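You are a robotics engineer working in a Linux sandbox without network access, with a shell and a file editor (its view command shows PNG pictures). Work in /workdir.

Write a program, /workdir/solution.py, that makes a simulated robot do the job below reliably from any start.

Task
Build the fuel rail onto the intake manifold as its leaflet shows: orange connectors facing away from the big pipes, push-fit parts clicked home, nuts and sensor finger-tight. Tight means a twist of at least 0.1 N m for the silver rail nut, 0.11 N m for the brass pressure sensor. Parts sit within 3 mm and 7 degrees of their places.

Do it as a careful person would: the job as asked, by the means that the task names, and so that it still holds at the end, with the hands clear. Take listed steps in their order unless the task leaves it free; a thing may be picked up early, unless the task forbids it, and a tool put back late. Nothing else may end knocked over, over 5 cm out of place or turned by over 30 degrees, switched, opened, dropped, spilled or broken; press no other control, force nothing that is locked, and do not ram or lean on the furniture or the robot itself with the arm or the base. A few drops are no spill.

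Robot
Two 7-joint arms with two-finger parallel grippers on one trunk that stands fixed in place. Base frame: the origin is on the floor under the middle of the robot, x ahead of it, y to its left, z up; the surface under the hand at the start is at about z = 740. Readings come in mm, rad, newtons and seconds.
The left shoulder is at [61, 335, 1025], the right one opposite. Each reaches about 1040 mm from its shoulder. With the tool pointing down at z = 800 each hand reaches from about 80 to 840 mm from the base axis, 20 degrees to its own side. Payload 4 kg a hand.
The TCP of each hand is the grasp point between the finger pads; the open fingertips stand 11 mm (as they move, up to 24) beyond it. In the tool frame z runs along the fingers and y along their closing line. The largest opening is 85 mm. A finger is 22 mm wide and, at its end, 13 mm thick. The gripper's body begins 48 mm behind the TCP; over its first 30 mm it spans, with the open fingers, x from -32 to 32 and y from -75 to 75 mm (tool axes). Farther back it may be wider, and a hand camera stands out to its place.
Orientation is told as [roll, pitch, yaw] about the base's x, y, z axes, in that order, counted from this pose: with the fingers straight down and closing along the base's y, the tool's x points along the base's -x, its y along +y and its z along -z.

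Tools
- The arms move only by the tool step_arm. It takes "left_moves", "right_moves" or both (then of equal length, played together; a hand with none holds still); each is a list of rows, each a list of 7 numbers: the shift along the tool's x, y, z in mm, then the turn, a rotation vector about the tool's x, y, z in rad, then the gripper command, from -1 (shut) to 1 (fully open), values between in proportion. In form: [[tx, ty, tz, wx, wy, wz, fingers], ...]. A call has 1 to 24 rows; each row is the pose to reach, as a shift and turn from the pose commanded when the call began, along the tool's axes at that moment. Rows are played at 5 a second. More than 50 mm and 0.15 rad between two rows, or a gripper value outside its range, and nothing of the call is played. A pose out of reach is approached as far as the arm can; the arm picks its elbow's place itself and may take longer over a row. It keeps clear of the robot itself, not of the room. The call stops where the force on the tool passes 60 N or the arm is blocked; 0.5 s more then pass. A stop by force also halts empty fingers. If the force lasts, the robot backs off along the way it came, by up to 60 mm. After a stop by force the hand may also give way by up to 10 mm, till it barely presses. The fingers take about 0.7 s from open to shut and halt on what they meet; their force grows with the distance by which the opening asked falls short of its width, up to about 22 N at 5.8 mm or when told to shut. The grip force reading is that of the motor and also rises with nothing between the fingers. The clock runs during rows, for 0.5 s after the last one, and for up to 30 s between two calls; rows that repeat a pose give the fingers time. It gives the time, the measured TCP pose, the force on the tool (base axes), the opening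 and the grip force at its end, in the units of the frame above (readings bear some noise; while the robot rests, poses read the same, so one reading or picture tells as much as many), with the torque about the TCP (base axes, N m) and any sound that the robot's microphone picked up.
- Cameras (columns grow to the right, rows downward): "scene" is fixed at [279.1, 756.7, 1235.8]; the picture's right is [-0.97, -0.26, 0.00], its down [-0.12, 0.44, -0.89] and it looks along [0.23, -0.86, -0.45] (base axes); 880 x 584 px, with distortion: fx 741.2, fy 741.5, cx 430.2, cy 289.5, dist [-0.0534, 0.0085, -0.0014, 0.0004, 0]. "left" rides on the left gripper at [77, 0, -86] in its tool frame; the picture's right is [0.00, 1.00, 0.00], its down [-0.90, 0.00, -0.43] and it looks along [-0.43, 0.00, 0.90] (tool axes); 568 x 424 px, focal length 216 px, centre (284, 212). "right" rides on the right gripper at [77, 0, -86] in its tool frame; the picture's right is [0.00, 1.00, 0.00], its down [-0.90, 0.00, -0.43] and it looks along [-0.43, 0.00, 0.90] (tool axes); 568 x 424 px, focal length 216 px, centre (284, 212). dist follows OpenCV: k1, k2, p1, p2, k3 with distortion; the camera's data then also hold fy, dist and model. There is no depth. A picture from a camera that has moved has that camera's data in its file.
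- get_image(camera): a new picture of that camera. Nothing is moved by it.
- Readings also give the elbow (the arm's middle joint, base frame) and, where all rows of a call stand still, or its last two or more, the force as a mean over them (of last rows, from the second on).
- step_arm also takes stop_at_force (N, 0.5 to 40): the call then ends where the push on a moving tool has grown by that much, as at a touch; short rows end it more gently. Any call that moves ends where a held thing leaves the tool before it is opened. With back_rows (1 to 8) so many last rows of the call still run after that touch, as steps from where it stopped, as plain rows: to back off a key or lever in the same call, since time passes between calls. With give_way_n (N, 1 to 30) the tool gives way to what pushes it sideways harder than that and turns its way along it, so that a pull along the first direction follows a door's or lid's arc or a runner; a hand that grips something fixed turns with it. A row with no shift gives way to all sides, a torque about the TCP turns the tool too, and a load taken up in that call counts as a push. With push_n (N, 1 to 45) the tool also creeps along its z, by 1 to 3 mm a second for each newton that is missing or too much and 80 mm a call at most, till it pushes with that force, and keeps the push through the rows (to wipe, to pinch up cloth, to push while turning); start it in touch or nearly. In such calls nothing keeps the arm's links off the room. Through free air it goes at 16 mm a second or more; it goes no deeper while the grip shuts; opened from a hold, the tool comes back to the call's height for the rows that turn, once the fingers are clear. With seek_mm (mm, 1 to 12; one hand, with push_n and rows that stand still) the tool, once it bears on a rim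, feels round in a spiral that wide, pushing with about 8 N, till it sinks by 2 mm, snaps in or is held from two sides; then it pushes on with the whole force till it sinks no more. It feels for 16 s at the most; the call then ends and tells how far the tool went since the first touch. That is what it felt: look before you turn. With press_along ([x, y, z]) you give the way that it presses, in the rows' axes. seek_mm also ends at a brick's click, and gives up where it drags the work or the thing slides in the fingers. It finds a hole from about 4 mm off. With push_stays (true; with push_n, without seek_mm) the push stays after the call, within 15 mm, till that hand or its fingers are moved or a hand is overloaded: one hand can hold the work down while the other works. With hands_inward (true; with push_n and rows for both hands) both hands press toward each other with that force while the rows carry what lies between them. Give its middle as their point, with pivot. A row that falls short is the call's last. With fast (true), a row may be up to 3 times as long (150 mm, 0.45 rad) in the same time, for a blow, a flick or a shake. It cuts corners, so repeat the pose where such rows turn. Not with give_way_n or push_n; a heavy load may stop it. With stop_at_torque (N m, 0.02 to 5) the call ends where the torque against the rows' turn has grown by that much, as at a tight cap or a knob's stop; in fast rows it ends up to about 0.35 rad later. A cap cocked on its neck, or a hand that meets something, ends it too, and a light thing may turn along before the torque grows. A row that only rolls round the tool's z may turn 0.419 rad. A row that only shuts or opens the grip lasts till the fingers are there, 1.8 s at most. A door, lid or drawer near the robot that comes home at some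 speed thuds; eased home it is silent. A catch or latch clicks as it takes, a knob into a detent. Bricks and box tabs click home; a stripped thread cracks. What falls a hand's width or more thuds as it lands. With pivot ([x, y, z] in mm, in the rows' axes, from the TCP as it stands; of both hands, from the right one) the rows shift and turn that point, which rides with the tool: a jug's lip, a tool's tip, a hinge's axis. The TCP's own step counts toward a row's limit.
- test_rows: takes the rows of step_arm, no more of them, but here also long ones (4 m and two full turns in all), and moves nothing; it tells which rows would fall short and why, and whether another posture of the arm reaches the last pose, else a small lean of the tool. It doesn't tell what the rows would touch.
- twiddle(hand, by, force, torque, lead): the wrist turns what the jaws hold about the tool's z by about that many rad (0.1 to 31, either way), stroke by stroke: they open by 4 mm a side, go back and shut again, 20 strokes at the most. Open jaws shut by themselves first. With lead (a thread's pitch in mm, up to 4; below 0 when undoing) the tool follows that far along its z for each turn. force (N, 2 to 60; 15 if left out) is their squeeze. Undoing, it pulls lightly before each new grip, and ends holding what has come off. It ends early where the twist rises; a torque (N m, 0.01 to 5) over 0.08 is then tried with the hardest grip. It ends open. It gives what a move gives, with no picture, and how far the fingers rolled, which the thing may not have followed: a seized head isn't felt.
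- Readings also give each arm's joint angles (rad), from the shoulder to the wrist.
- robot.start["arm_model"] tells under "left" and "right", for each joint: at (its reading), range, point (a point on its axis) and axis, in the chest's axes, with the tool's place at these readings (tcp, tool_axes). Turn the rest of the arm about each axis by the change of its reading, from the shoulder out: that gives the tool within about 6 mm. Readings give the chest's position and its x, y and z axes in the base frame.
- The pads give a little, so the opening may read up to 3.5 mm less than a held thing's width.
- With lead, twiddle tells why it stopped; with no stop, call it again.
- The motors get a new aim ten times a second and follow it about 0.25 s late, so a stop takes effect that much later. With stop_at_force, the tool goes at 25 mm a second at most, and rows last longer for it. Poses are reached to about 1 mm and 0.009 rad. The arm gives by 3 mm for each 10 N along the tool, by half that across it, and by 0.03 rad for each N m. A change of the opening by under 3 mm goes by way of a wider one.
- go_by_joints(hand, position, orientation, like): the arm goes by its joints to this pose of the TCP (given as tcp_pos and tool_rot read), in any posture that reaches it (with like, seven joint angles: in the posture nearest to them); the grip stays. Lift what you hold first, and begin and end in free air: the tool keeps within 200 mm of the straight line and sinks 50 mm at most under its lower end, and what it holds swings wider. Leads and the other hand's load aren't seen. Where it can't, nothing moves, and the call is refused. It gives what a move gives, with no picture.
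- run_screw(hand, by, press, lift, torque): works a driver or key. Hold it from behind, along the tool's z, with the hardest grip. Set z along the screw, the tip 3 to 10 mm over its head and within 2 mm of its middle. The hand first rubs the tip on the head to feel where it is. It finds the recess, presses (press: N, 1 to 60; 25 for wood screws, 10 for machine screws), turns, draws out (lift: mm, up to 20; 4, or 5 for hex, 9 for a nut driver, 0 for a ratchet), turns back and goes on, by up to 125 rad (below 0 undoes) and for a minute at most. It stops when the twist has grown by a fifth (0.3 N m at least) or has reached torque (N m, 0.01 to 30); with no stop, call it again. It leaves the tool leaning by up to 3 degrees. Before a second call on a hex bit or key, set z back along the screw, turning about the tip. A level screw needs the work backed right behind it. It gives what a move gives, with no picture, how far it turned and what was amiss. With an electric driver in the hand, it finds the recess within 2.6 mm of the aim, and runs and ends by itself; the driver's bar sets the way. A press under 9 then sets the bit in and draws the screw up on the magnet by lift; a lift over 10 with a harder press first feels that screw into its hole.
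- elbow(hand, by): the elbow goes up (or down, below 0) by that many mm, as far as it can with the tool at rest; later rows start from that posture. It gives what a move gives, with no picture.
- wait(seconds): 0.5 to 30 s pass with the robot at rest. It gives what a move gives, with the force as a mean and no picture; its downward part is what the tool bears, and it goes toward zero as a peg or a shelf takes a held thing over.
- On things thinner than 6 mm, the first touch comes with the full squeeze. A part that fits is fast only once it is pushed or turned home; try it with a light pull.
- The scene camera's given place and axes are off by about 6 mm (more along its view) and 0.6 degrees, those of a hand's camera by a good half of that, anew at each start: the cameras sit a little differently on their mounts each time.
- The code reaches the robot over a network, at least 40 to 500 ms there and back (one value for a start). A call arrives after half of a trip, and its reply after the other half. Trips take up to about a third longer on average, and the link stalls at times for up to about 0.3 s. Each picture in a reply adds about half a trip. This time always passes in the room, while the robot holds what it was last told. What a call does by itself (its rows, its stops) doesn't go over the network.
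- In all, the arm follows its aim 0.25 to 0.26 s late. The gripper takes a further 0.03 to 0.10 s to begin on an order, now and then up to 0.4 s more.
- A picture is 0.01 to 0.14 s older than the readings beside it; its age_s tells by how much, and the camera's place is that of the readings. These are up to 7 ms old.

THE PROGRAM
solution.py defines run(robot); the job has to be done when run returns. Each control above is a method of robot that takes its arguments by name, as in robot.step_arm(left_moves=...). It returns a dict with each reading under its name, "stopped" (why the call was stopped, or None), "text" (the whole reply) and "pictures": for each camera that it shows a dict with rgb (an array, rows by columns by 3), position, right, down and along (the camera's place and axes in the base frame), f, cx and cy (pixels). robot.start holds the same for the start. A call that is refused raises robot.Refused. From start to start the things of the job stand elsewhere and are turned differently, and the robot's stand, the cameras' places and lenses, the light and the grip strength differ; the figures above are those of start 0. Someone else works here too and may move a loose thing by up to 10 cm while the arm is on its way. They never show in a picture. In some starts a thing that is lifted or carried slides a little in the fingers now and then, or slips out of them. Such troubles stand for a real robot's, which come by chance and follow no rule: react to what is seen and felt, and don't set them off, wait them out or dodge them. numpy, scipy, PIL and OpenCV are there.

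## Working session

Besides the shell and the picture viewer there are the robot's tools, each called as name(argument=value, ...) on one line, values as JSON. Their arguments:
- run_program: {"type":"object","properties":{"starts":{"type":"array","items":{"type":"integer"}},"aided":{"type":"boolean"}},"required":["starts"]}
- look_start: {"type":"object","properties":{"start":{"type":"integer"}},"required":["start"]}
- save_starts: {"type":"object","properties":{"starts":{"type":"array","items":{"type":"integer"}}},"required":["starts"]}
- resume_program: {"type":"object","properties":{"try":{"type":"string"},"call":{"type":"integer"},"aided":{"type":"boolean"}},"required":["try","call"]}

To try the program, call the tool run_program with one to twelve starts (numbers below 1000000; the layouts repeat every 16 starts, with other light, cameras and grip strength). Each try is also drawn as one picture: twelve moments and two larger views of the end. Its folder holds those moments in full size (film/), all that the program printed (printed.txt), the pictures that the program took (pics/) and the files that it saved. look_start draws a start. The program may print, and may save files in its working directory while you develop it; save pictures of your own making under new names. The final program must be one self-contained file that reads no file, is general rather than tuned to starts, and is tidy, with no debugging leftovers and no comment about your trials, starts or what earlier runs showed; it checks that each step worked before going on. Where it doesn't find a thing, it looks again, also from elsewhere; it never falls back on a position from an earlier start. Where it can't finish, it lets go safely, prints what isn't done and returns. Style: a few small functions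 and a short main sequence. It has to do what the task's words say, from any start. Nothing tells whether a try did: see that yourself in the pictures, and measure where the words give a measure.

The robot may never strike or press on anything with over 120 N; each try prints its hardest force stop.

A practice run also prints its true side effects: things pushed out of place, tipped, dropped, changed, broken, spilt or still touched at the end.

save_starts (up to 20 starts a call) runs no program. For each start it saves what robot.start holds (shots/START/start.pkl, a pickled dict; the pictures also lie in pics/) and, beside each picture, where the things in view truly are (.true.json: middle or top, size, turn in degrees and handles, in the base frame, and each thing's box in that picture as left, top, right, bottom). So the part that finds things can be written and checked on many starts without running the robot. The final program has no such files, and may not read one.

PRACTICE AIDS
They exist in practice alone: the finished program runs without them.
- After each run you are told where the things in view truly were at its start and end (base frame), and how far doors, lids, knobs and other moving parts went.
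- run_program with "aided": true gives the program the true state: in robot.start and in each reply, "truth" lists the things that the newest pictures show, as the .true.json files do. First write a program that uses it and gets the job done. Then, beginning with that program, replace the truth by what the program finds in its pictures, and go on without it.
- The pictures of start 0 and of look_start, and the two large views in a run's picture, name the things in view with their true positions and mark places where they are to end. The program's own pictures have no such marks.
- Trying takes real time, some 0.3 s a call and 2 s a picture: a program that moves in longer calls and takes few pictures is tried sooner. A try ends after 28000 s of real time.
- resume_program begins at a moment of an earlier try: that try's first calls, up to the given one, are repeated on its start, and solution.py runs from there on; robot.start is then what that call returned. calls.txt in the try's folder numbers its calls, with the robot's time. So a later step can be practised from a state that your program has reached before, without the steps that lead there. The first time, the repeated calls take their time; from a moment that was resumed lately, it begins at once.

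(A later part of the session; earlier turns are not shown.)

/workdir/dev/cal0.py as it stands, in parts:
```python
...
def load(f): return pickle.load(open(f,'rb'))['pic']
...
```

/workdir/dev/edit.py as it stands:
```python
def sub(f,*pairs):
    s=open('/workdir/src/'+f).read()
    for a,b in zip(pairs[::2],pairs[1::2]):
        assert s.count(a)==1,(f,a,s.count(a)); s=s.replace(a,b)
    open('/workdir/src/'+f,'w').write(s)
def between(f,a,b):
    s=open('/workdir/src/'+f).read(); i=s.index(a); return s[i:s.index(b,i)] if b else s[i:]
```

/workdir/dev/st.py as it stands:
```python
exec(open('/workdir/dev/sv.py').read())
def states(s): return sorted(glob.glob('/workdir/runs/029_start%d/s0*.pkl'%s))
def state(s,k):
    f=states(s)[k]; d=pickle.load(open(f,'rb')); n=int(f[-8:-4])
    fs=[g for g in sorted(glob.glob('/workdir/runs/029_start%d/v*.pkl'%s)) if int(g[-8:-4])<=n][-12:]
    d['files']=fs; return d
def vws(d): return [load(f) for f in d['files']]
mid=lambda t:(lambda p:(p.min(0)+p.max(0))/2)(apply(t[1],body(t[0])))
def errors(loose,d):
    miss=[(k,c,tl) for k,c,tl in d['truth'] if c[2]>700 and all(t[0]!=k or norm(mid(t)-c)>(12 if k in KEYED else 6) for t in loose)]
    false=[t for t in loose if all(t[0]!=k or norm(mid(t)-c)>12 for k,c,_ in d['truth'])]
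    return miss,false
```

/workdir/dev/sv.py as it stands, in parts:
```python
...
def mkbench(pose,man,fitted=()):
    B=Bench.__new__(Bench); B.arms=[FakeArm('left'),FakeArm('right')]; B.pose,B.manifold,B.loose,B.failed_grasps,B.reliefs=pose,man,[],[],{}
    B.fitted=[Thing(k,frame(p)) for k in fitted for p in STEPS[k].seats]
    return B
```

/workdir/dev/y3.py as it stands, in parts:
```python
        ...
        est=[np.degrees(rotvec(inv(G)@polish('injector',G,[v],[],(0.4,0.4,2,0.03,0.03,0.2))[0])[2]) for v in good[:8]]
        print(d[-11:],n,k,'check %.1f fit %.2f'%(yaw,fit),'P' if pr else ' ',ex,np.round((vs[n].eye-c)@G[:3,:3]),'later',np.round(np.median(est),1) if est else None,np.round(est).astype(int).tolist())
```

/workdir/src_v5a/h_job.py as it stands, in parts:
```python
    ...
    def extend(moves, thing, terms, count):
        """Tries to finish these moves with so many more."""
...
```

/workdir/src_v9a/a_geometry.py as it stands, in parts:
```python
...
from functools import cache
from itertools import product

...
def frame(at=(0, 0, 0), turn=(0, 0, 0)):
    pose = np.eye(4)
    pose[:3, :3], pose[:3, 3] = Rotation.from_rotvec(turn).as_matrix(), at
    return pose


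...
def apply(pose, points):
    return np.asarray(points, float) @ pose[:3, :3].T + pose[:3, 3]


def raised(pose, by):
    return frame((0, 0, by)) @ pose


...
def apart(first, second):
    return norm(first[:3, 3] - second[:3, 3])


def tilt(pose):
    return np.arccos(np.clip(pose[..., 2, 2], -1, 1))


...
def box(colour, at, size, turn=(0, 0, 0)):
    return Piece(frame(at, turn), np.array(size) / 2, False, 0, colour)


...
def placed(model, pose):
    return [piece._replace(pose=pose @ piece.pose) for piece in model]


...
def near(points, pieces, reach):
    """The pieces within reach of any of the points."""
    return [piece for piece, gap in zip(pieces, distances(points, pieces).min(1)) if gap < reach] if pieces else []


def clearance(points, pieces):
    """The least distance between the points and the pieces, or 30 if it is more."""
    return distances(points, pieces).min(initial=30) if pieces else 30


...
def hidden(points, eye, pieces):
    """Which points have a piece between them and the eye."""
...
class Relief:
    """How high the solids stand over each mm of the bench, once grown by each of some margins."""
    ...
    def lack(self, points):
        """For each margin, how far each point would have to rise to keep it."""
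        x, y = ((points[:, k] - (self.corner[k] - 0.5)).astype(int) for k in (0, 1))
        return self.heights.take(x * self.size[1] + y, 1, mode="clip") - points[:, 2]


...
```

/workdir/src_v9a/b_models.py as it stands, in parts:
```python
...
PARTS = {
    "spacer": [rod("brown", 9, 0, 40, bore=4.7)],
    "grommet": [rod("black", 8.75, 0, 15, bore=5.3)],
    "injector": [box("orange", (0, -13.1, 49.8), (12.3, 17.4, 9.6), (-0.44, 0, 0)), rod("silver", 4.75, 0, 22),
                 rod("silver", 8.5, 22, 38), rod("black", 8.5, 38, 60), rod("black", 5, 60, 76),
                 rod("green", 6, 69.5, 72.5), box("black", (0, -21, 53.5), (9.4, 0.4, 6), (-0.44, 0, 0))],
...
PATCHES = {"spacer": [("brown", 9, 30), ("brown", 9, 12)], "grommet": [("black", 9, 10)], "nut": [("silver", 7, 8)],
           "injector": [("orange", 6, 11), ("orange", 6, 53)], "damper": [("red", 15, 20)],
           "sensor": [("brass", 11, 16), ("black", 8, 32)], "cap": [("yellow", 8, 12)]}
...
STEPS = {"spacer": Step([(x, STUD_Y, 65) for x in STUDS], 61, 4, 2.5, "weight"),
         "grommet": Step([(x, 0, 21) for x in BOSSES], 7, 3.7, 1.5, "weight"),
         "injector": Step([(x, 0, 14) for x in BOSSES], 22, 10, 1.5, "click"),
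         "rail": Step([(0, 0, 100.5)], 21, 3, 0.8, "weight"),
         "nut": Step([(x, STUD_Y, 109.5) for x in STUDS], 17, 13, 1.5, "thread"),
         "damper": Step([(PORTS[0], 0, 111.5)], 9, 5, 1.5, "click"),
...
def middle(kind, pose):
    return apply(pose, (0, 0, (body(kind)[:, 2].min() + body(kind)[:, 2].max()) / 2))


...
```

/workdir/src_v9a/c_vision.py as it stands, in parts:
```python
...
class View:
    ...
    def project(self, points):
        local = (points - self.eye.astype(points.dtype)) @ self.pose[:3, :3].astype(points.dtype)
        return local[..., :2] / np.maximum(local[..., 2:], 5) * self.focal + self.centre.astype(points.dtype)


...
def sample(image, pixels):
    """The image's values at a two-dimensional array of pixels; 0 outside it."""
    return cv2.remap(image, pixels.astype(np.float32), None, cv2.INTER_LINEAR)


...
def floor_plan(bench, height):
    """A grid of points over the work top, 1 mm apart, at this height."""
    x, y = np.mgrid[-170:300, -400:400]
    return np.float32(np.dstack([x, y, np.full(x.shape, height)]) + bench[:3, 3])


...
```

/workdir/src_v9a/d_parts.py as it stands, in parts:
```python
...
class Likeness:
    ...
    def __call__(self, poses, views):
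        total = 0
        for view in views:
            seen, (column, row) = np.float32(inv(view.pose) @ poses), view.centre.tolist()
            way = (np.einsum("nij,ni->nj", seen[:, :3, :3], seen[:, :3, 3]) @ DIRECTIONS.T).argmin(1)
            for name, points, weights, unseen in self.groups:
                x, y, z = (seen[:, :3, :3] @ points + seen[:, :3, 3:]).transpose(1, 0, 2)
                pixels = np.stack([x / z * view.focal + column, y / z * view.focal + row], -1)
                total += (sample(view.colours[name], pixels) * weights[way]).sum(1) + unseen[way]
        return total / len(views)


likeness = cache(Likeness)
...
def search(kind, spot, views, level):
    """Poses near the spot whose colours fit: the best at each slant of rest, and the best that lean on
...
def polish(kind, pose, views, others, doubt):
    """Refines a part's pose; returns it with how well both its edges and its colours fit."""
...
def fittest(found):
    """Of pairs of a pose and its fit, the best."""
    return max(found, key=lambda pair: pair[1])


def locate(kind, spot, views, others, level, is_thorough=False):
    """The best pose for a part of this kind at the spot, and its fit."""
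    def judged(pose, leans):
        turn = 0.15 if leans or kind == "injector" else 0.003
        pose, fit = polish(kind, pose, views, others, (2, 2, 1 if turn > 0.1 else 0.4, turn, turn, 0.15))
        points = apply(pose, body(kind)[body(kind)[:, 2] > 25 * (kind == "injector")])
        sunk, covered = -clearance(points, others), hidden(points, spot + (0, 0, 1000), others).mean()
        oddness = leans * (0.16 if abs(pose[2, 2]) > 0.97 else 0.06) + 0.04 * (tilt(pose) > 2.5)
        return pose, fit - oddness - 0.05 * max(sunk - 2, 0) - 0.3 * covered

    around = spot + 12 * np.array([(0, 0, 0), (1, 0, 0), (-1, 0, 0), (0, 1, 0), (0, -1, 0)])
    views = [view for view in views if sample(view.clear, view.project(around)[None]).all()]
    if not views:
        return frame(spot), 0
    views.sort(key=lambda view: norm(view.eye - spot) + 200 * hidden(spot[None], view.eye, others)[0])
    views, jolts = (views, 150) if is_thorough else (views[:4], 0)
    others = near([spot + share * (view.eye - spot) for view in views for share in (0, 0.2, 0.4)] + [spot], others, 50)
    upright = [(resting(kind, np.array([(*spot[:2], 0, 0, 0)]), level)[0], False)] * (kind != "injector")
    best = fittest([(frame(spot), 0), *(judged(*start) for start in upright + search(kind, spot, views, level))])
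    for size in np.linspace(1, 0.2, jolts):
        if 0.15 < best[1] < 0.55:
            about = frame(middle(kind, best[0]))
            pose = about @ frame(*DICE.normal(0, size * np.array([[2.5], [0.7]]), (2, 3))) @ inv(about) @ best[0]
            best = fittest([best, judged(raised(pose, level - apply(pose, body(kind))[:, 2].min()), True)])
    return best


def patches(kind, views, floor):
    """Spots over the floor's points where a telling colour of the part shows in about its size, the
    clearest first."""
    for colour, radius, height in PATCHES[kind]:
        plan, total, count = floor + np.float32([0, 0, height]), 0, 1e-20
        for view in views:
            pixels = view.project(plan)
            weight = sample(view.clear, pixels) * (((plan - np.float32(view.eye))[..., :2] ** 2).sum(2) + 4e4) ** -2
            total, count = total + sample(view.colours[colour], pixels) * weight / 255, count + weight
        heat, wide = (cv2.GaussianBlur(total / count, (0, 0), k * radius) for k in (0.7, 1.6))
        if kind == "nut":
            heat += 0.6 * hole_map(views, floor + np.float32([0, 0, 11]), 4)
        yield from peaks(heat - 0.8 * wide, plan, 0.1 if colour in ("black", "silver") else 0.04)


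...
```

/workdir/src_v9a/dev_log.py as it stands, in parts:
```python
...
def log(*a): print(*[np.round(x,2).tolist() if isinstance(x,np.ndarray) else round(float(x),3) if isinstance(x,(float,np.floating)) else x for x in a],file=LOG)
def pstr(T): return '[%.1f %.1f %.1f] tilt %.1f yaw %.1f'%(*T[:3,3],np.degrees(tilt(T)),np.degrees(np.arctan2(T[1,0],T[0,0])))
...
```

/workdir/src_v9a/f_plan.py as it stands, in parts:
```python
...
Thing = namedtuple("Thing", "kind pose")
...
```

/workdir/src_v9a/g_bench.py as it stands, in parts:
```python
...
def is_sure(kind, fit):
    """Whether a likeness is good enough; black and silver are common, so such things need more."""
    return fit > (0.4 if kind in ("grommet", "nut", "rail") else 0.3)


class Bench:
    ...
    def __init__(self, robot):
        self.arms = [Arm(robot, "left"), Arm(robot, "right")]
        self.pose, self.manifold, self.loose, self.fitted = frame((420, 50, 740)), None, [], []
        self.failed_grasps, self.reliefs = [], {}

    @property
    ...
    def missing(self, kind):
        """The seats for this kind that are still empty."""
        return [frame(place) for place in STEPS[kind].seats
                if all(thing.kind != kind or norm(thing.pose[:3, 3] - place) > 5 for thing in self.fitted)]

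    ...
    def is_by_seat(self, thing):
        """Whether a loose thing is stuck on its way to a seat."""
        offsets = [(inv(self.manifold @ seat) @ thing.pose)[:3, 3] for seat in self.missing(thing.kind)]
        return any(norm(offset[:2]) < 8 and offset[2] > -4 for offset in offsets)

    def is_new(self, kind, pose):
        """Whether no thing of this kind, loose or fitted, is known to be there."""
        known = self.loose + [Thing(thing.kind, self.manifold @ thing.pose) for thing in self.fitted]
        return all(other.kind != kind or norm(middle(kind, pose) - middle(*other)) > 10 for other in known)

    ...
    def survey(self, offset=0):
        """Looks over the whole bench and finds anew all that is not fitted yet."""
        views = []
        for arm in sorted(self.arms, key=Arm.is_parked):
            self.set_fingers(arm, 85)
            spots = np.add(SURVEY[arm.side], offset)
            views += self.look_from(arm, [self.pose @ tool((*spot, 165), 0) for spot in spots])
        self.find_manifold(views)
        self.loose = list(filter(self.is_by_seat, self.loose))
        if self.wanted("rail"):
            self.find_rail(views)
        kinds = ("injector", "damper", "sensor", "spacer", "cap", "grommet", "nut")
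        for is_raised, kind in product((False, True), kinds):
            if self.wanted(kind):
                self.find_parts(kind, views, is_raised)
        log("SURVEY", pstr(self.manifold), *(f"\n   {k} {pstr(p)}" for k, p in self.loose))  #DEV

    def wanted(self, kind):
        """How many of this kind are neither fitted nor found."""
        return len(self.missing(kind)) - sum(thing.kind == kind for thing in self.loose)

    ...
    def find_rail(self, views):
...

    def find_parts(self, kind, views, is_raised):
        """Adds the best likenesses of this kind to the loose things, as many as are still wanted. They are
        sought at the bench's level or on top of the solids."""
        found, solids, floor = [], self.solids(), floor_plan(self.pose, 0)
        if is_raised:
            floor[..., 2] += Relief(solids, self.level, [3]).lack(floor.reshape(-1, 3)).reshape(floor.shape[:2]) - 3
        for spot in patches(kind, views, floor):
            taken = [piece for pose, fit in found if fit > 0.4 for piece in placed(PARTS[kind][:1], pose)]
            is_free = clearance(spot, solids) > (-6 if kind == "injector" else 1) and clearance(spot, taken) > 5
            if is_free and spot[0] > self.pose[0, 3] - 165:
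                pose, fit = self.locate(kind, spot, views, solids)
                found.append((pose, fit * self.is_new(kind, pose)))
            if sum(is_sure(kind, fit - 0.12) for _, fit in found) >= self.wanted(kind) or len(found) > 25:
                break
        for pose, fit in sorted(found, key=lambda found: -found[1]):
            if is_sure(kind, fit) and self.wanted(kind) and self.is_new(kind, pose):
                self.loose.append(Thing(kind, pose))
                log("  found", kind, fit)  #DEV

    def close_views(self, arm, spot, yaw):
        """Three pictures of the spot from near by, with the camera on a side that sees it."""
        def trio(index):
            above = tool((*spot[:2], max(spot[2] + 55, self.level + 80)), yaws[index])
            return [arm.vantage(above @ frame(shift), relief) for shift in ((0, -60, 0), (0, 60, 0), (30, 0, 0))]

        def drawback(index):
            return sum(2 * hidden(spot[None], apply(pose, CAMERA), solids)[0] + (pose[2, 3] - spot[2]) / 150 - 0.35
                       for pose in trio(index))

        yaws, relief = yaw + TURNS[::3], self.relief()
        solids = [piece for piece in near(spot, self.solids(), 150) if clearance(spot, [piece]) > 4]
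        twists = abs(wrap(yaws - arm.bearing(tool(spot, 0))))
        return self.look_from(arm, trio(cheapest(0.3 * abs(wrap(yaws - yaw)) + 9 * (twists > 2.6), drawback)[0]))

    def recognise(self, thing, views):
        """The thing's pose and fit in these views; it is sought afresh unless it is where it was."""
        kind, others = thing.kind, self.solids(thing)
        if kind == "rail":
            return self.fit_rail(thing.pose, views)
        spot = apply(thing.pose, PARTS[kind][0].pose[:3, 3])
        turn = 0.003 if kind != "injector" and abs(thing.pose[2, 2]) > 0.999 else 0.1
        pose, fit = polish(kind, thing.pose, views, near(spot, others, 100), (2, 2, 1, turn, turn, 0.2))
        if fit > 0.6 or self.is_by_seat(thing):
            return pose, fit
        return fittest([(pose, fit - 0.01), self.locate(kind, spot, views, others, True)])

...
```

View /workdir/pics/s.png

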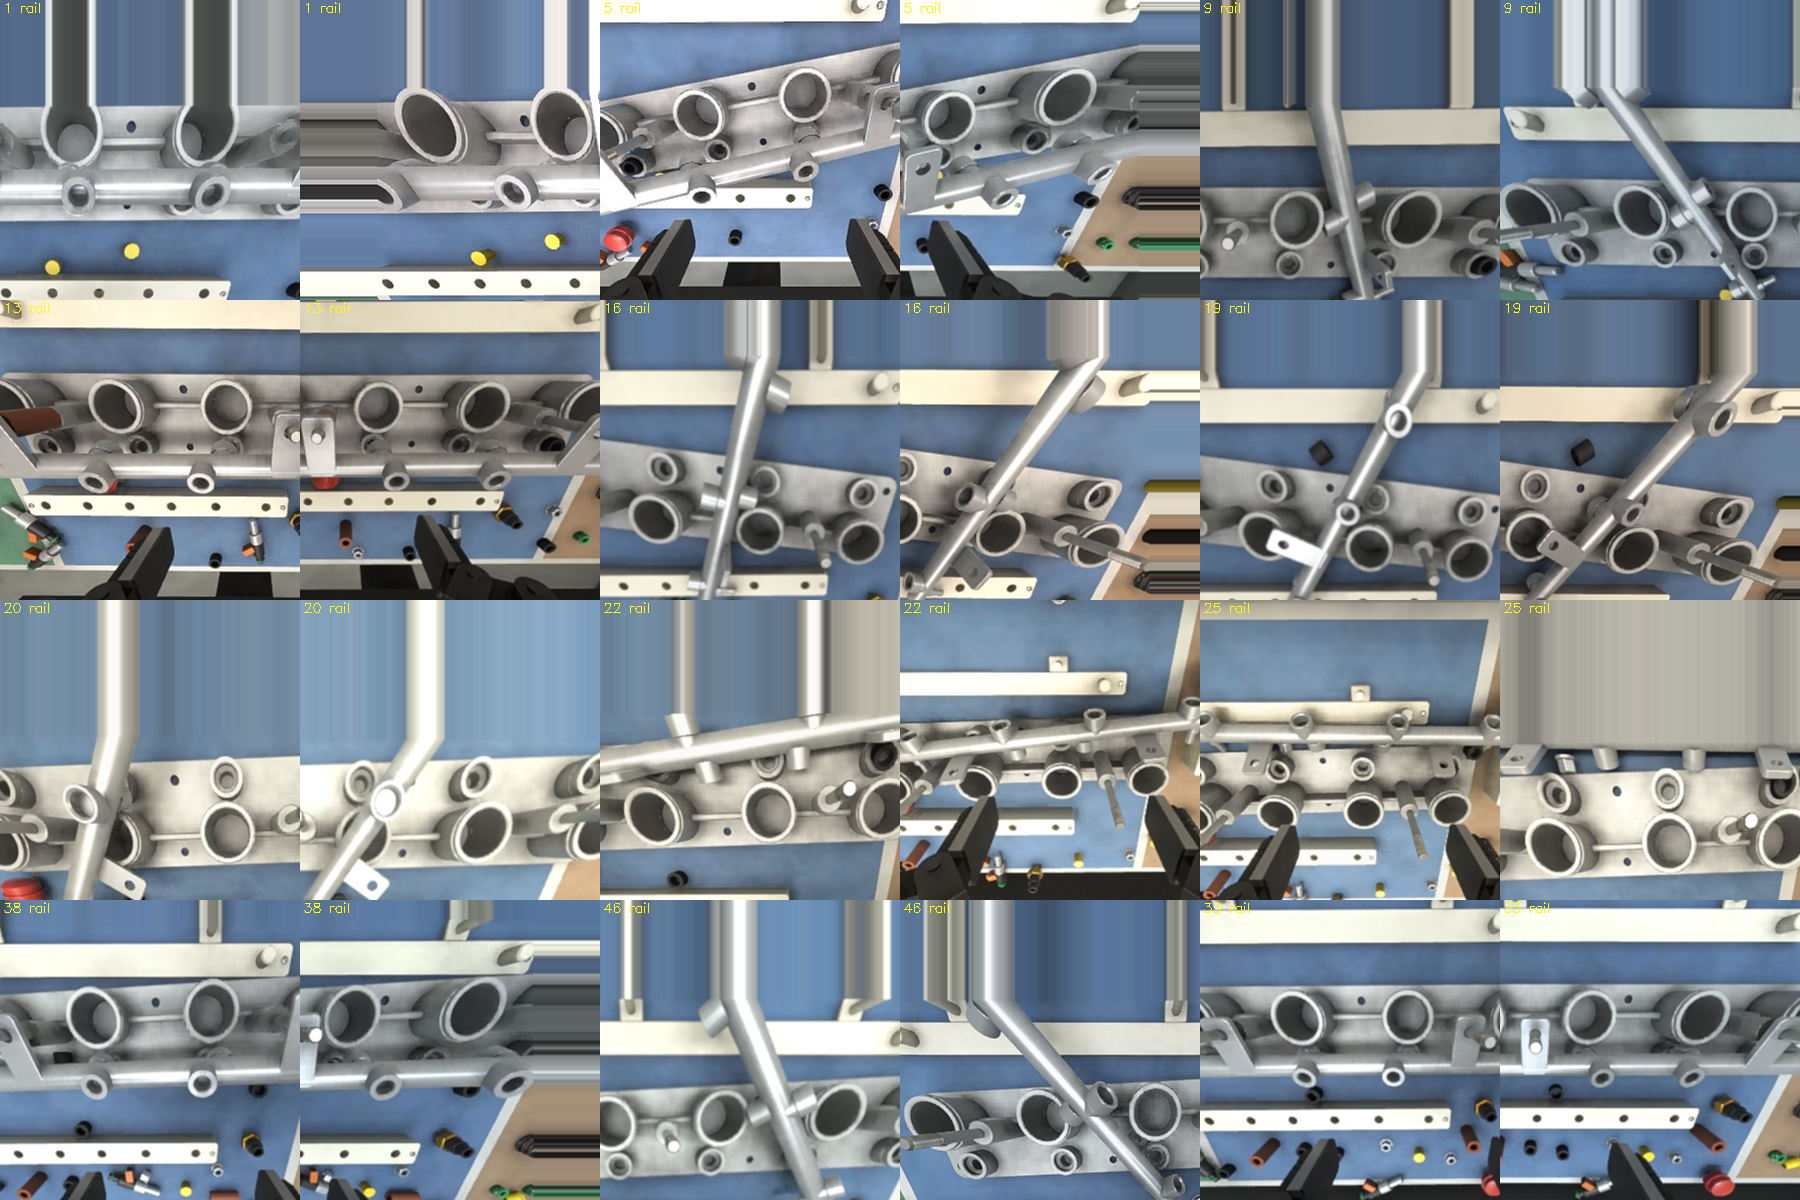

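```bash
cd /workdir; cat > /tmp/e1.py <<'E'
exec(open('dev/edit.py').read())
sub('b_models.py','''"injector": [("orange", 6, 11), ("orange", 6, 53)], "damper": [("red", 15, 20)],''','''"injector": [("orange", 6, 11), ("orange", 6, 53), ("black", 9, 16)], "damper": [("red", 15, 20)],''')
sub('d_parts.py',
'''                pixels = np.stack([x / z * view.focal + column, y / z * view.focal + row], -1)
''','''                scale = view.focal / np.maximum(z, 5)
                pixels = np.stack([x * scale + column, y * scale + row], -1)
''',
'''def locate(kind, spot, views, others, level, is_thorough=False):
''','''def views_on(spot, views, others):
    """The views that show the spot, the nearest ones with a free sight first."""
    around = spot + 12 * np.array([(0, 0, 0), (1, 0, 0), (-1, 0, 0), (0, 1, 0), (0, -1, 0)])
    return sorted((view for view in views if sample(view.clear, view.project(around)[None]).all()),
                  key=lambda view: norm(view.eye - spot) + 200 * hidden(spot[None], view.eye, others)[0])


def locate(kind, spot, views, others, level, is_thorough=False):
''',
between('d_parts.py','''    around = spot + 12 * np.array([(0, 0, 0), (1, 0, 0), (-1, 0, 0), (0, 1, 0), (0, -1, 0)])
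    views = [''','    upright = '),
'''    if not (views := views_on(spot, views, others)):
        return frame(spot), 0
    views, jolts = (views, 150) if is_thorough else (views[:4], 0)
    sights = [spot + share * (view.eye - spot) for view in views for share in (0, 0.2, 0.4)]
    others = near([*sights, (*spot[:2], level)], others, 50)
''',
'''def patches(kind, views, floor):
''','''def locate_by_seat(kind, seat, views, others):
    """The best pose and fit for a part that stands in or on its seat, or sits cocked in it."""
    spot = middle(kind, seat)
    if not (views := views_on(spot, views, others)[:4]):
        return seat, 0
    cocks = (frame(spot + (0, 0, 2.5), 0.45 * np.array([np.cos(a), np.sin(a), 0])) for a in np.arange(8) * pi / 4)
    starts = [(raised(seat, height), (0.4, 0.4, 2, 0.03, 0.03, 0.2)) for height in range(0, STEPS[kind].entry + 3, 3)]
    starts += [(cock @ frame(-spot) @ seat, (1, 1, 1, 0.15, 0.15, 0.2)) for cock in cocks]
    return fittest(polish(kind, pose, views, near(spot, others, 100), doubt) for pose, doubt in starts)


def patches(kind, views, floor):
''')
sub('g_bench.py',
'''    """Whether a likeness is good enough; black and silver are common, so such things need more."""
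    return fit > (0.4 if kind in ("grommet", "nut", "rail") else 0.3)
''','''    """Whether a likeness is good enough; silver is common, so such things need more."""
    return fit > (0.4 if kind in ("nut", "rail") else 0.3)
''',
'''        self.failed_grasps, self.reliefs = [], {}
''','''        self.first_views, self.first_things, self.failed_grasps, self.reliefs = [], [], [], {}
''',
between('g_bench.py','''        kinds = ("injector", "damper"''','''        log("SURVEY"'''),
'''        for kind in filter(self.wanted, ("injector", "damper", "sensor", "spacer", "cap", "grommet", "nut")):
            self.find_parts(kind, views)
        if not self.first_views:
            self.first_views, self.first_things = views, list(self.loose)
''',
between('g_bench.py','''    def find_parts(self''','''    def close_views'''),
'''    def locate_by_seat(self, kind, seat, views, others):
        """The best pose and fit for a part at this seat, with an allowance for what the seat hides of it."""
        pose, fit = locate_by_seat(kind, self.manifold @ seat, views, others)
        return pose, fit + 0.1 * (kind == "nut")

    def is_lookalike(self, kind, pose, fit):
        """Whether something that was no such part looked just as much like it in the first survey."""
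        spot, solids = middle(kind, pose), self.solids(*self.loose)
        if any(thing.kind == kind and norm(middle(*thing) - spot) < 15 for thing in self.first_things):
            return False
        views = views_on(spot, self.first_views, solids)[:4]
        return views and polish(kind, pose, views, near(spot, solids, 100), (1, 1, 1, 0.1, 0.1, 0.1))[1] > 0.6 * fit

    def candidates(self, kind, views):
        """Yields poses and fits for this kind: from the bench's top, the empty seats and the tops of the solids."""
        def over(floor):
            spots = (spot for spot in patches(kind, views, floor) if spot[0] > self.pose[0, 3] - 165
                     and clearance(spot, solids) > (-6 if kind == "injector" else 1) and clearance(spot, tried) > 5)
            for spot in islice(spots, 25):
                pose, fit = self.locate(kind, spot, views, solids)
                tried.extend(placed(PARTS[kind][:1], pose) if fit > 0.4 else [box("", spot, (0, 0, 0))])
                yield pose, fit

        solids, floor, tried = self.solids(), floor_plan(self.pose, 0), []
        yield from over(floor)
        for seat in self.missing(kind):
            yield self.locate_by_seat(kind, seat, views, solids)
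        floor[..., 2] += Relief(solids, self.level, [3]).lack(floor.reshape(-1, 3)).reshape(floor.shape[:2]) - 3
        yield from over(floor)

    def find_parts(self, kind, views):
        """Adds the best likenesses of this kind to the loose things, as many as are still wanted."""
        found = []
        for pose, fit in self.candidates(kind, views):
            log("  candidate", kind, pstr(inv(self.pose) @ pose), fit) if fit > 0.25 else 0  #DEV
            if is_sure(kind, fit) and self.is_new(kind, pose) and not self.is_lookalike(kind, pose, fit):
                found.append((pose, fit))
            if sum(is_sure(kind, fit - 0.12) for _, fit in found) >= self.wanted(kind):
                break
        for pose, fit in sorted(found, key=lambda found: -found[1]):
            if self.wanted(kind) and self.is_new(kind, pose):
                self.loose.append(Thing(kind, pose))
                log("  found", kind, fit)  #DEV

''',
'''        if fit > 0.6 or self.is_by_seat(thing):
            return pose, fit
''','''        if fit > 0.6:
            return pose, fit
        if self.is_by_seat(thing):
            seat = min(self.missing(kind), key=lambda seat: apart(self.manifold @ seat, thing.pose))
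            return fittest([(pose, fit), self.locate_by_seat(kind, seat, views, others)])
''')
sub('a_geometry.py','from itertools import product','from itertools import islice, product')
E
python3 /tmp/e1.py
sed -i 's/B.arms=\[FakeArm/B.first_views=[]; B.first_things=[]; B.arms=[FakeArm/' dev/sv.py
cat > dev/st3.py <<'E'
# st3.py case... : re-find the missed kind offline, other things as the run knew them
exec(open('/workdir/dev/st.py').read())
cases=pickle.load(open('/workdir/dev/cases.pkl','rb'))
def bench_of(s,k,kind):
    d=state(s,k); d0=state(s,0); B=mkbench(d['pose'],d['man']); B.first_views=vws(d0); B.first_things=[Thing(*t) for t in d0['loose']]
    _,false=errors(d['loose'],d)
    B.loose=[Thing(*t) for t in d['loose'] if t[0] in('nut','cap') and t[0]!=kind and t[1][0,3]>d['pose'][0,3]-110 and t[1][2,3]<760 or all(t is not f for f in false)]
    return B,d
if __name__=='__main__':
  for i in map(int,sys.argv[1:]):
    s,k,kind,c,tl=cases[i]; B,d=bench_of(s,k,kind); vs=vws(d); t0=time.time()
    print('== case',i,kind,apply(inv(B.pose),c).round(),tl,'wanted',B.wanted(kind)); n=len(B.loose)
    B.find_rail(vs) if kind=='rail' else B.find_parts(kind,vs)
    print('  ->',[(np.round(mid(t)-c,1).tolist(),round(np.degrees(tilt(t.pose)))) for t in B.loose[n:]],'%.0f s'%(time.time()-t0),flush=True)
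E
(python3 dev/st3.py 0 6 7 8 10 11 14 15 17 18 21 23 > /tmp/a.txt 2>&1 &  python3 dev/st3.py 24 26 28 29 30 31 32 34 40 42 43 48 > /tmp/b.txt 2>&1; wait); cat /tmp/a.txt /tmp/b.txt | cut -c1-120
```

```text
== case 0 grommet [ 87. 144.  28.] 0 wanted 1
  candidate grommet [-5.7 -274.0 0.1] tilt 0.0 yaw -145.9 0.35
  candidate grommet [-4.1 -323.3 0.0] tilt 0.0 yaw -45.8 0.425
  candidate grommet [3.2 -380.4 0.2] tilt 0.0 yaw 147.4 0.375
  candidate grommet [-74.7 -405.7 6.3] tilt 47.4 yaw 47.3 0.388
  candidate grommet [87.4 143.9 21.1] tilt 0.3 yaw -89.6 0.755
  found grommet 0.755
  -> [([0.3, 0.4, 0.1], 0)] 12 s
== case 6 grommet [ 70. -44.  27.] 0 wanted 0
  candidate grommet [-2.8 -264.6 -0.2] tilt 0.0 yaw 94.8 0.299
  -> [] 1 s
== case 7 nut [105. -93. 122.] 0 wanted 2
  candidate nut [-83.0 -197.9 0.1] tilt 0.0 yaw 48.2 0.821
  candidate nut [194.8 165.7 4.1] tilt 0.0 yaw 102.2 0.296
  candidate nut [107.6 99.5 112.1] tilt 30.9 yaw -89.9 0.289
  candidate nut [105.1 -92.8 117.2] tilt 0.4 yaw -89.9 0.649
  found nut 0.821
  found nut 0.649
  -> [([-188.2, -104.2, -116.8], 0), ([0.2, 0.5, 0.3], 0)] 18 s
== case 8 grommet [  75. -145.   29.] 0 wanted 1
  candidate grommet [-2.7 -264.6 -0.2] tilt 0.0 yaw 94.0 0.252
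  candidate grommet [-6.9 -385.3 0.0] tilt 0.0 yaw 106.4 0.395
  candidate grommet [-74.7 -406.3 5.9] tilt 38.8 yaw 47.8 0.289
  candidate grommet [77.1 140.2 24.1] tilt 28.6 yaw -90.0 0.253
  candidate grommet [75.3 -144.8 21.4] tilt 0.9 yaw -90.3 0.722
  found grommet 0.722
  -> [([0.0, -0.1, -0.1], 1)] 11 s
== case 10 nut [110.  95. 124.] 0 wanted 2
  candidate nut [185.8 -158.4 3.8] tilt 0.0 yaw -122.3 0.292
  candidate nut [185.1 165.1 3.9] tilt 0.0 yaw 142.7 0.272
  candidate nut [-5.5 283.9 8.8] tilt 97.4 yaw -60.2 0.317
  candidate nut [110.4 95.7 118.2] tilt 0.5 yaw -90.4 0.567
  candidate nut [111.4 -99.0 112.8] tilt 31.7 yaw -97.2 0.274
  candidate nut [185.8 -158.4 3.8] tilt 0.0 yaw -121.6 0.293
  candidate nut [230.5 -326.4 10.0] tilt 0.0 yaw -82.4 0.29
  candidate nut [141.0 159.9 17.0] tilt 97.4 yaw -98.2 0.267
  found nut 0.567
  -> [([0.6, 0.3, -0.4], 0)] 37 s
== case 11 grommet [ 27. 137.  10.] 90 wanted 1
  candidate grommet [-3.4 -264.6 -0.1] tilt 0.0 yaw 92.4 0.321
  candidate grommet [-2.4 -332.5 0.3] tilt 0.0 yaw 87.8 0.278
  candidate grommet [29.9 130.1 8.7] tilt 90.0 yaw 126.0 0.371
  candidate grommet [-5.7 -383.9 0.2] tilt 0.0 yaw 104.6 0.309
  candidate grommet [-75.5 -406.4 5.0] tilt 36.1 yaw 45.0 0.314
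  candidate grommet [74.1 145.2 24.0] tilt 26.0 yaw -92.5 0.252
  candidate grommet [68.8 -44.1 23.6] tilt 25.0 yaw -92.5 0.268
  candidate grommet [71.8 -145.6 23.0] tilt 29.9 yaw -89.1 0.309
  candidate grommet [-74.8 255.0 0.4] tilt 0.0 yaw -154.3 0.67
  candidate grommet [-25.4 265.2 0.3] tilt 0.0 yaw 3.5 0.653
  candidate grommet [-95.3 34.2 0.2] tilt 0.0 yaw -26.4 0.721
  candidate grommet [-67.7 -240.1 40.4] tilt 0.0 yaw 175.5 0.261
  found grommet 0.371
  -> [([-1.1, -0.8, -1.1], 90)] 34 s
== case 14 spacer [103. -93. 132.] 8 wanted 1
  candidate spacer [104.8 99.4 64.8] tilt 1.5 yaw -90.0 0.332
  candidate spacer [105.2 -93.1 112.9] tilt 1.2 yaw -90.0 0.392
  candidate spacer [93.2 -99.1 129.7] tilt 32.5 yaw 29.8 0.294
  found spacer 0.392
  -> [([2.3, -0.3, 1.0], 1)] 23 s
== case 15 injector [-24. 144.  11.] 69 wanted 1
  candidate injector [-76.6 201.4 8.0] tilt 89.3 yaw -165.3 0.57
  candidate injector [-6.2 243.9 8.1] tilt 89.2 yaw -104.8 0.552
  candidate injector [-29.8 -69.1 8.1] tilt 89.7 yaw -89.6 0.581
  candidate injector [-76.6 201.4 8.4] tilt 89.6 yaw -158.4 0.574
  candidate injector [-6.2 244.0 8.1] tilt 89.2 yaw -101.3 0.555
  candidate injector [-29.8 -69.1 8.2] tilt 89.8 yaw -87.1 0.588
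  candidate injector [-29.8 -69.1 8.2] tilt 89.8 yaw -86.4 0.607
  candidate injector [-6.2 244.0 8.1] tilt 89.2 yaw -103.6 0.572
  candidate injector [-6.2 243.9 8.0] tilt 89.1 yaw -99.5 0.559
  candidate injector [-6.4 244.1 7.8] tilt 88.9 yaw 61.4 0.299
  candidate injector [-29.8 -69.1 8.1] tilt 89.7 yaw -88.4 0.587
  candidate injector [-29.9 -69.1 8.1] tilt 89.8 yaw 97.0 0.343
  candidate injector [-6.5 244.2 7.7] tilt 88.8 yaw -17.9 0.319
  candidate injector [-76.6 201.4 8.0] tilt 89.3 yaw -164.3 0.579
  candidate injector [-6.2 244.0 8.1] tilt 89.2 yaw -103.0 0.557
  candidate injector [-29.8 -69.1 8.1] tilt 89.7 yaw -89.2 0.59
  candidate injector [-6.3 244.0 8.0] tilt 89.1 yaw -104.1 0.551
  candidate injector [-76.6 201.4 8.0] tilt 89.3 yaw -164.5 0.589
  candidate injector [-29.8 -69.1 8.2] tilt 89.8 yaw -86.9 0.603
  candidate injector [-29.9 -69.1 8.1] tilt 89.7 yaw -88.5 0.593
  candidate injector [-6.3 244.0 8.1] tilt 89.2 yaw -101.8 0.563
  candidate injector [-6.2 244.0 8.1] tilt 89.3 yaw -101.0 0.562
  candidate injector [-29.2 -71.5 11.8] tilt 92.4 yaw -61.2 0.283
  -> [] 170 s
== case 17 grommet [153.   7.  10.] 90 wanted 1
  candidate grommet [157.3 0.6 9.0] tilt 90.0 yaw 124.4 0.629
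  found grommet 0.629
  -> [([-0.1, -0.3, -1.2], 90)] 2 s
== case 18 cap [273. -73.  10.] 0 wanted 2
  candidate cap [110.7 -214.0 0.5] tilt 0.0 yaw -173.9 0.691
  candidate cap [273.3 -73.3 0.5] tilt 0.0 yaw -57.5 0.264
  candidate cap [110.7 -214.0 0.5] tilt 0.0 yaw -150.6 0.688
  found cap 0.691
  -> [([-162.5, -141.0, -0.8], 0)] 4 s
== case 21 grommet [ 136. -191.   29.] 0 wanted 1
  candidate grommet [-3.7 -264.7 0.1] tilt 0.0 yaw -28.0 0.31
  candidate grommet [-3.6 -322.5 -0.1] tilt 0.0 yaw 73.2 0.343
  candidate grommet [-3.7 -379.5 2.1] tilt 14.7 yaw -108.7 0.306
  candidate grommet [-74.8 -405.7 6.4] tilt 47.2 yaw 46.7 0.313
  candidate grommet [135.8 -191.0 20.7] tilt 0.9 yaw 91.6 0.763
  found grommet 0.763
  -> [([-0.1, -0.0, -0.3], 1)] 12 s
== case 23 grommet [ 134. -191.   32.] 26 wanted 1
  candidate grommet [-3.1 -263.8 0.0] tilt 0.0 yaw -36.9 0.263
  candidate grommet [-5.4 -382.4 0.0] tilt 0.0 yaw -31.6 0.34
  candidate grommet [174.9 -251.4 8.6] tilt 90.0 yaw 87.1 0.285
  candidate grommet [-75.5 -406.4 5.3] tilt 38.7 yaw 50.3 0.335
  candidate grommet [-141.2 -133.3 8.6] tilt 90.0 yaw -82.3 0.311
  candidate grommet [138.1 -191.0 24.8] tilt 30.1 yaw 90.9 0.438
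  candidate grommet [125.8 96.3 22.8] tilt 24.2 yaw 92.8 0.257
  candidate grommet [26.2 13.9 0.1] tilt 0.0 yaw 150.7 0.528
  candidate grommet [140.7 195.7 -0.1] tilt 0.0 yaw -55.5 0.73
  candidate grommet [126.7 -197.0 36.8] tilt 90.0 yaw 41.6 0.322
  candidate grommet [14.1 214.7 22.5] tilt 90.0 yaw -59.3 0.276
  candidate grommet [-110.0 181.8 -0.1] tilt 0.0 yaw 35.3 0.495
  found grommet 0.322
  -> [([-1.6, -1.2, 5.3], 90)] 36 s
== case 24 nut [154.  -7.   9.] 93 wanted 1
  candidate nut [195.0 -159.5 4.1] tilt 0.0 yaw 175.6 0.275
  candidate nut [100.3 -143.9 109.5] tilt 0.7 yaw 91.6 0.315
  candidate nut [95.3 45.3 112.1] tilt 25.6 yaw 92.6 0.295
  candidate nut [230.9 -329.1 9.9] tilt 0.0 yaw -138.2 0.263
  candidate nut [-86.1 232.0 16.4] tilt 0.0 yaw 68.1 0.267
  -> [] 39 s
== case 26 injector [ 32. 147.  20.] 115 wanted 1
  candidate injector [-78.0 13.1 8.5] tilt 89.3 yaw -99.9 0.481
  candidate injector [-40.8 25.9 8.6] tilt 89.6 yaw -93.6 0.525
  candidate injector [-115.4 228.4 7.5] tilt 88.6 yaw 59.7 0.438
  candidate injector [-78.0 13.0 8.4] tilt 89.2 yaw -101.9 0.494
  candidate injector [-40.8 26.1 8.4] tilt 89.5 yaw -85.8 0.523
  candidate injector [-115.4 228.4 7.5] tilt 88.6 yaw 63.4 0.432
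  candidate injector [-40.9 25.6 9.1] tilt 90.0 yaw 64.8 0.252
  candidate injector [-115.4 228.4 7.5] tilt 88.6 yaw 62.5 0.44
  candidate injector [-78.0 13.0 8.5] tilt 89.4 yaw -99.6 0.484
  candidate injector [-40.8 26.1 8.3] tilt 89.5 yaw -75.7 0.518
  candidate injector [-115.4 228.4 7.6] tilt 88.6 yaw 62.0 0.443
  candidate injector [-77.9 13.0 8.5] tilt 89.4 yaw -99.5 0.497
  candidate injector [-40.9 25.9 8.6] tilt 89.6 yaw -93.8 0.532
  candidate injector [-115.4 228.4 7.6] tilt 88.7 yaw 62.2 0.446
  candidate injector [-115.4 228.4 7.5] tilt 88.6 yaw 57.7 0.448
  candidate injector [4.0 134.7 42.8] tilt 115.9 yaw 110.4 0.441
  found injector 0.441
  -> [([3.4, 0.2, 4.0], 116)] 128 s
== case 28 grommet [89.  9. 15.] 0 wanted 2
  candidate grommet [-6.7 -384.0 -0.1] tilt 0.0 yaw 104.4 0.289
  candidate grommet [-75.6 -407.2 4.4] tilt 30.6 yaw 85.6 0.315
  candidate grommet [134.9 -190.9 20.5] tilt 1.6 yaw 91.6 0.52
  candidate grommet [140.7 195.7 0.0] tilt 0.0 yaw -6.5 0.703
  candidate grommet [151.7 -218.4 31.1] tilt 90.0 yaw 76.5 0.317
  candidate grommet [136.0 -192.3 27.5] tilt 0.0 yaw 34.7 0.325
  found grommet 0.52
  found grommet 0.317
  -> [([45.9, -200.0, 13.5], 2), ([64.6, -220.1, 16.7], 90)] 34 s
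== case 29 grommet [ 83. 137.  30.] 16 wanted 1
  candidate grommet [-2.9 -263.6 -0.1] tilt 0.0 yaw -143.6 0.302
  candidate grommet [1.9 -320.5 0.1] tilt 0.0 yaw -87.8 0.374
  candidate grommet [-6.6 -384.8 -0.1] tilt 0.0 yaw 145.4 0.322
  candidate grommet [-74.3 -405.3 5.8] tilt 40.7 yaw 48.3 0.318
  candidate grommet [247.5 -108.5 8.7] tilt 90.0 yaw -89.1 0.266
  candidate grommet [80.5 135.7 23.0] tilt 16.3 yaw -84.2 0.814
  found grommet 0.814
  -> [([-0.4, -0.1, 0.2], 16)] 12 s
== case 30 grommet [ 82. 136.  28.] 0 wanted 0
  candidate grommet [-3.2 -263.7 0.0] tilt 0.0 yaw -34.4 0.336
  -> [] 1 s
== case 31 grommet [  87. -150.   31.] 30 wanted 1
  candidate grommet [-3.2 -264.2 0.1] tilt 0.0 yaw 138.3 0.426
  candidate grommet [-3.6 -322.3 0.2] tilt 0.0 yaw -42.4 0.443
  candidate grommet [-74.6 -405.4 5.8] tilt 44.8 yaw 43.2 0.389
  candidate grommet [-5.2 -382.8 0.1] tilt 0.0 yaw 94.4 0.387
  candidate grommet [82.0 136.2 21.0] tilt 0.3 yaw -88.8 0.608
  candidate grommet [86.6 38.0 23.3] tilt 28.0 yaw -90.4 0.329
  candidate grommet [84.2 -56.1 22.0] tilt 22.6 yaw -88.6 0.378
  candidate grommet [90.5 -152.8 24.0] tilt 29.7 yaw -87.4 0.851
  found grommet 0.851
  -> [([0.2, -1.0, -0.5], 30)] 14 s
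== case 32 grommet [  89. -150.   31.] 41 wanted 1
  candidate grommet [-3.2 -263.9 -0.0] tilt 0.0 yaw 139.2 0.367
  candidate grommet [-3.8 -322.1 0.1] tilt 0.0 yaw 121.7 0.392
  candidate grommet [-74.5 -405.6 5.4] tilt 39.8 yaw 59.7 0.369
  candidate grommet [-7.6 -385.2 -0.1] tilt 0.0 yaw 93.6 0.475
  candidate grommet [82.1 136.3 21.4] tilt 0.2 yaw -88.8 0.703
  candidate grommet [86.5 42.3 22.8] tilt 27.4 yaw -85.7 0.33
  candidate grommet [83.9 -55.3 21.7] tilt 23.1 yaw -90.1 0.379
  candidate grommet [86.0 -153.4 24.4] tilt 33.7 yaw -83.3 0.583
  found grommet 0.583
  -> [([0.0, -0.2, -0.3], 34)] 12 s
== case 34 grommet [84. 85. 16.] 90 wanted 1
  candidate grommet [-3.4 -264.5 0.1] tilt 0.0 yaw -86.8 0.254
  candidate grommet [-4.1 -323.8 0.0] tilt 0.0 yaw -14.0 0.279
  candidate grommet [-75.9 -406.9 5.2] tilt 41.6 yaw 73.9 0.284
  candidate grommet [25.0 54.8 -0.2] tilt 0.0 yaw -155.6 0.649
  candidate grommet [21.3 219.3 26.5] tilt 90.0 yaw 35.0 0.277
  candidate grommet [-58.7 85.9 -0.2] tilt 0.0 yaw 8.2 0.743
  candidate grommet [-67.2 41.0 -0.2] tilt 0.0 yaw -1.9 0.767
  -> [] 29 s
== case 40 grommet [68. 61. 30.] 17 wanted 1
  candidate grommet [-2.6 -264.0 -0.1] tilt 0.0 yaw -87.8 0.275
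  candidate grommet [-3.3 -322.7 0.2] tilt 0.0 yaw 114.3 0.302
  candidate grommet [3.8 -381.9 0.2] tilt 0.0 yaw -136.7 0.272
  candidate grommet [-80.3 -400.2 8.8] tilt 90.0 yaw -26.7 0.262
  candidate grommet [-76.6 -348.3 8.4] tilt 90.0 yaw -35.3 0.265
  candidate grommet [72.4 154.6 23.1] tilt 30.7 yaw -95.4 0.33
  candidate grommet [69.3 59.0 23.1] tilt 17.1 yaw -91.4 0.783
  found grommet 0.783
  -> [([-0.4, -0.2, -0.1], 17)] 12 s
== case 42 grommet [68. 60. 28.] 0 wanted 1
  candidate grommet [-3.1 -322.1 -0.1] tilt 0.0 yaw -176.2 0.269
  candidate grommet [3.7 -382.8 0.1] tilt 0.0 yaw 5.7 0.266
  candidate grommet [-74.4 -405.7 6.4] tilt 47.2 yaw 45.8 0.267
  candidate grommet [83.8 236.4 17.8] tilt 0.0 yaw 174.4 0.269
  candidate grommet [-32.5 -170.5 -0.2] tilt 0.0 yaw 0.1 0.786
  candidate grommet [-111.0 44.7 13.8] tilt 0.0 yaw 85.9 0.34
  candidate grommet [-96.0 -217.5 -0.3] tilt 0.0 yaw -52.2 0.717
  candidate grommet [-42.5 196.2 0.0] tilt 0.0 yaw -34.6 0.865
  candidate grommet [-106.8 -81.4 26.6] tilt 90.0 yaw 68.2 0.259
  candidate grommet [-112.2 264.3 0.2] tilt 0.0 yaw -1.9 0.311
  -> [] 34 s
== case 43 grommet [23. 67.  9.] 90 wanted 2
  candidate grommet [76.6 244.5 26.7] tilt 90.0 yaw -40.2 0.289
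  candidate grommet [-42.6 196.2 0.1] tilt 0.0 yaw -76.8 0.907
  candidate grommet [-95.9 -217.7 -0.2] tilt 0.0 yaw 32.4 0.794
  candidate grommet [-107.7 42.7 17.7] tilt 0.0 yaw 157.8 0.289
  candidate grommet [-98.7 -75.9 26.0] tilt 90.0 yaw 177.5 0.291
  candidate grommet [-112.2 264.1 0.0] tilt 0.0 yaw -31.8 0.317
  -> [] 32 s
== case 48 grommet [  91. -173.   31.] 20 wanted 1
  candidate grommet [-3.5 -264.1 0.1] tilt 0.0 yaw -43.3 0.374
  candidate grommet [-4.0 -322.6 0.2] tilt 0.0 yaw -41.7 0.408
  candidate grommet [-4.4 -380.6 0.1] tilt 0.0 yaw 127.9 0.423
  candidate grommet [-75.3 -406.3 4.7] tilt 37.4 yaw 69.7 0.381
  candidate grommet [77.1 112.5 22.2] tilt 28.2 yaw -80.3 0.273
  candidate grommet [85.2 16.7 22.6] tilt 32.2 yaw -91.2 0.271
  candidate grommet [85.1 -76.0 22.2] tilt 21.5 yaw -89.5 0.289
  candidate grommet [93.6 -171.5 24.0] tilt 20.9 yaw -90.2 0.746
  found grommet 0.746
  -> [([0.3, 0.2, -0.3], 21)] 15 s
```

```bash
cd /workdir; cat > /tmp/d1.py <<'E'
__name__='x'; exec(open('/workdir/dev/st3.py').read())
for i in (43,15,11):
    s,k,kind,c,tl=cases[i]; B,d=bench_of(s,k,kind); vs=vws(d); solids=B.solids(); c=np.array(c,float)
    print('case',i,c)
    for n,spot in enumerate(patches(kind,vs,floor_plan(B.pose,0))):
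        if norm((spot-c)[:2])<30:
            print(n,spot-c,clearance(spot,solids))
            V=views_on(spot,vs,solids)[:4]
            for pose,leans in search(kind,spot,V,B.level):
                p,f=polish(kind,pose,V,near(spot,solids,60),(2,2,1,.15,.15,.15)); print('    ',(mid((kind,p))-c).round(1),round(np.degrees(tilt(p))),leans,'lik %.2f'%likeness(kind)(p[None],V)[0],'fit %.2f'%f)
            print('   locate',B.locate(kind,spot,vs,solids)[1])
E
python3 /tmp/d1.py
```

```text
case 43 [458. 167. 749.]
18 [ 0.89935303 -0.70317078  0.61608887] 9.947246615569885
     [-0.8  0.7 -2. ] 8 False lik 0.51 fit 0.28
     [-4.5  1.4 -1.1] 87 False lik 0.43 fit 0.22
     [-2.8  0.8  1.7] 24 True lik 0.51 fit 0.25
     [-2.3 -0.8  0.4] 64 True lik 0.41 fit 0.24
     [-3.2  0.7  0.9] 67 True lik 0.45 fit 0.26
     [-2.6  1.7  1.3] 68 True lik 0.42 fit 0.27
   locate 0.27890185501196896
case 15 [411. 194. 751.]
33 [-2.6177063  10.53579712  5.05273438] 13.043732133264985
     [-0.8 -2.1  7.3] 68 True lik 0.57 fit 0.56
     [-3.8 -2.1  7.1] 68 True lik 0.59 fit 0.57
     [ 0.3 -2.1  7.2] 68 True lik 0.62 fit 0.61
     [18.1  9.3 18.4] 134 True lik 0.43 fit 0.14
   locate 0.548741992940357
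113 [  7.3822937  -27.46420288   5.05273438] 3.03301228667576
     [-4.  -6.7 31.3] 1 False lik 0.23 fit 0.12
     [ 11.1 -33.8  -2.5] 90 False lik 0.29 fit 0.16
     [  8.4 -31.6  12.6] 120 True lik 0.32 fit 0.13
     [  4.8 -45.6   2.9] 94 True lik 0.31 fit 0.12
     [ 16.3 -35.3  15.8] 127 True lik 0.37 fit 0.12
     [ 13.5 -35.2  21.8] 141 True lik 0.34 fit 0.13
   locate 0.0
case 11 [511. 237. 749.]
7 [-0.44934082 -0.01603699  0.19482422] 12.173883495955327
     [ 0.5 -0.7 -2.4] 7 False lik 0.64 fit 0.31
     [-1.1 -1.  -1.1] 83 False lik 0.55 fit 0.32
     [-0.9 -0.8 -1. ] 88 True lik 0.63 fit 0.36
     [-0.2 -1.6  0.2] 79 True lik 0.61 fit 0.33
     [-0.8 -0.7 -1.3] 87 True lik 0.64 fit 0.36
     [ 0.1 -0.6 -1.6] 10 True lik 0.59 fit 0.30
   locate 0.3781575611023547
```

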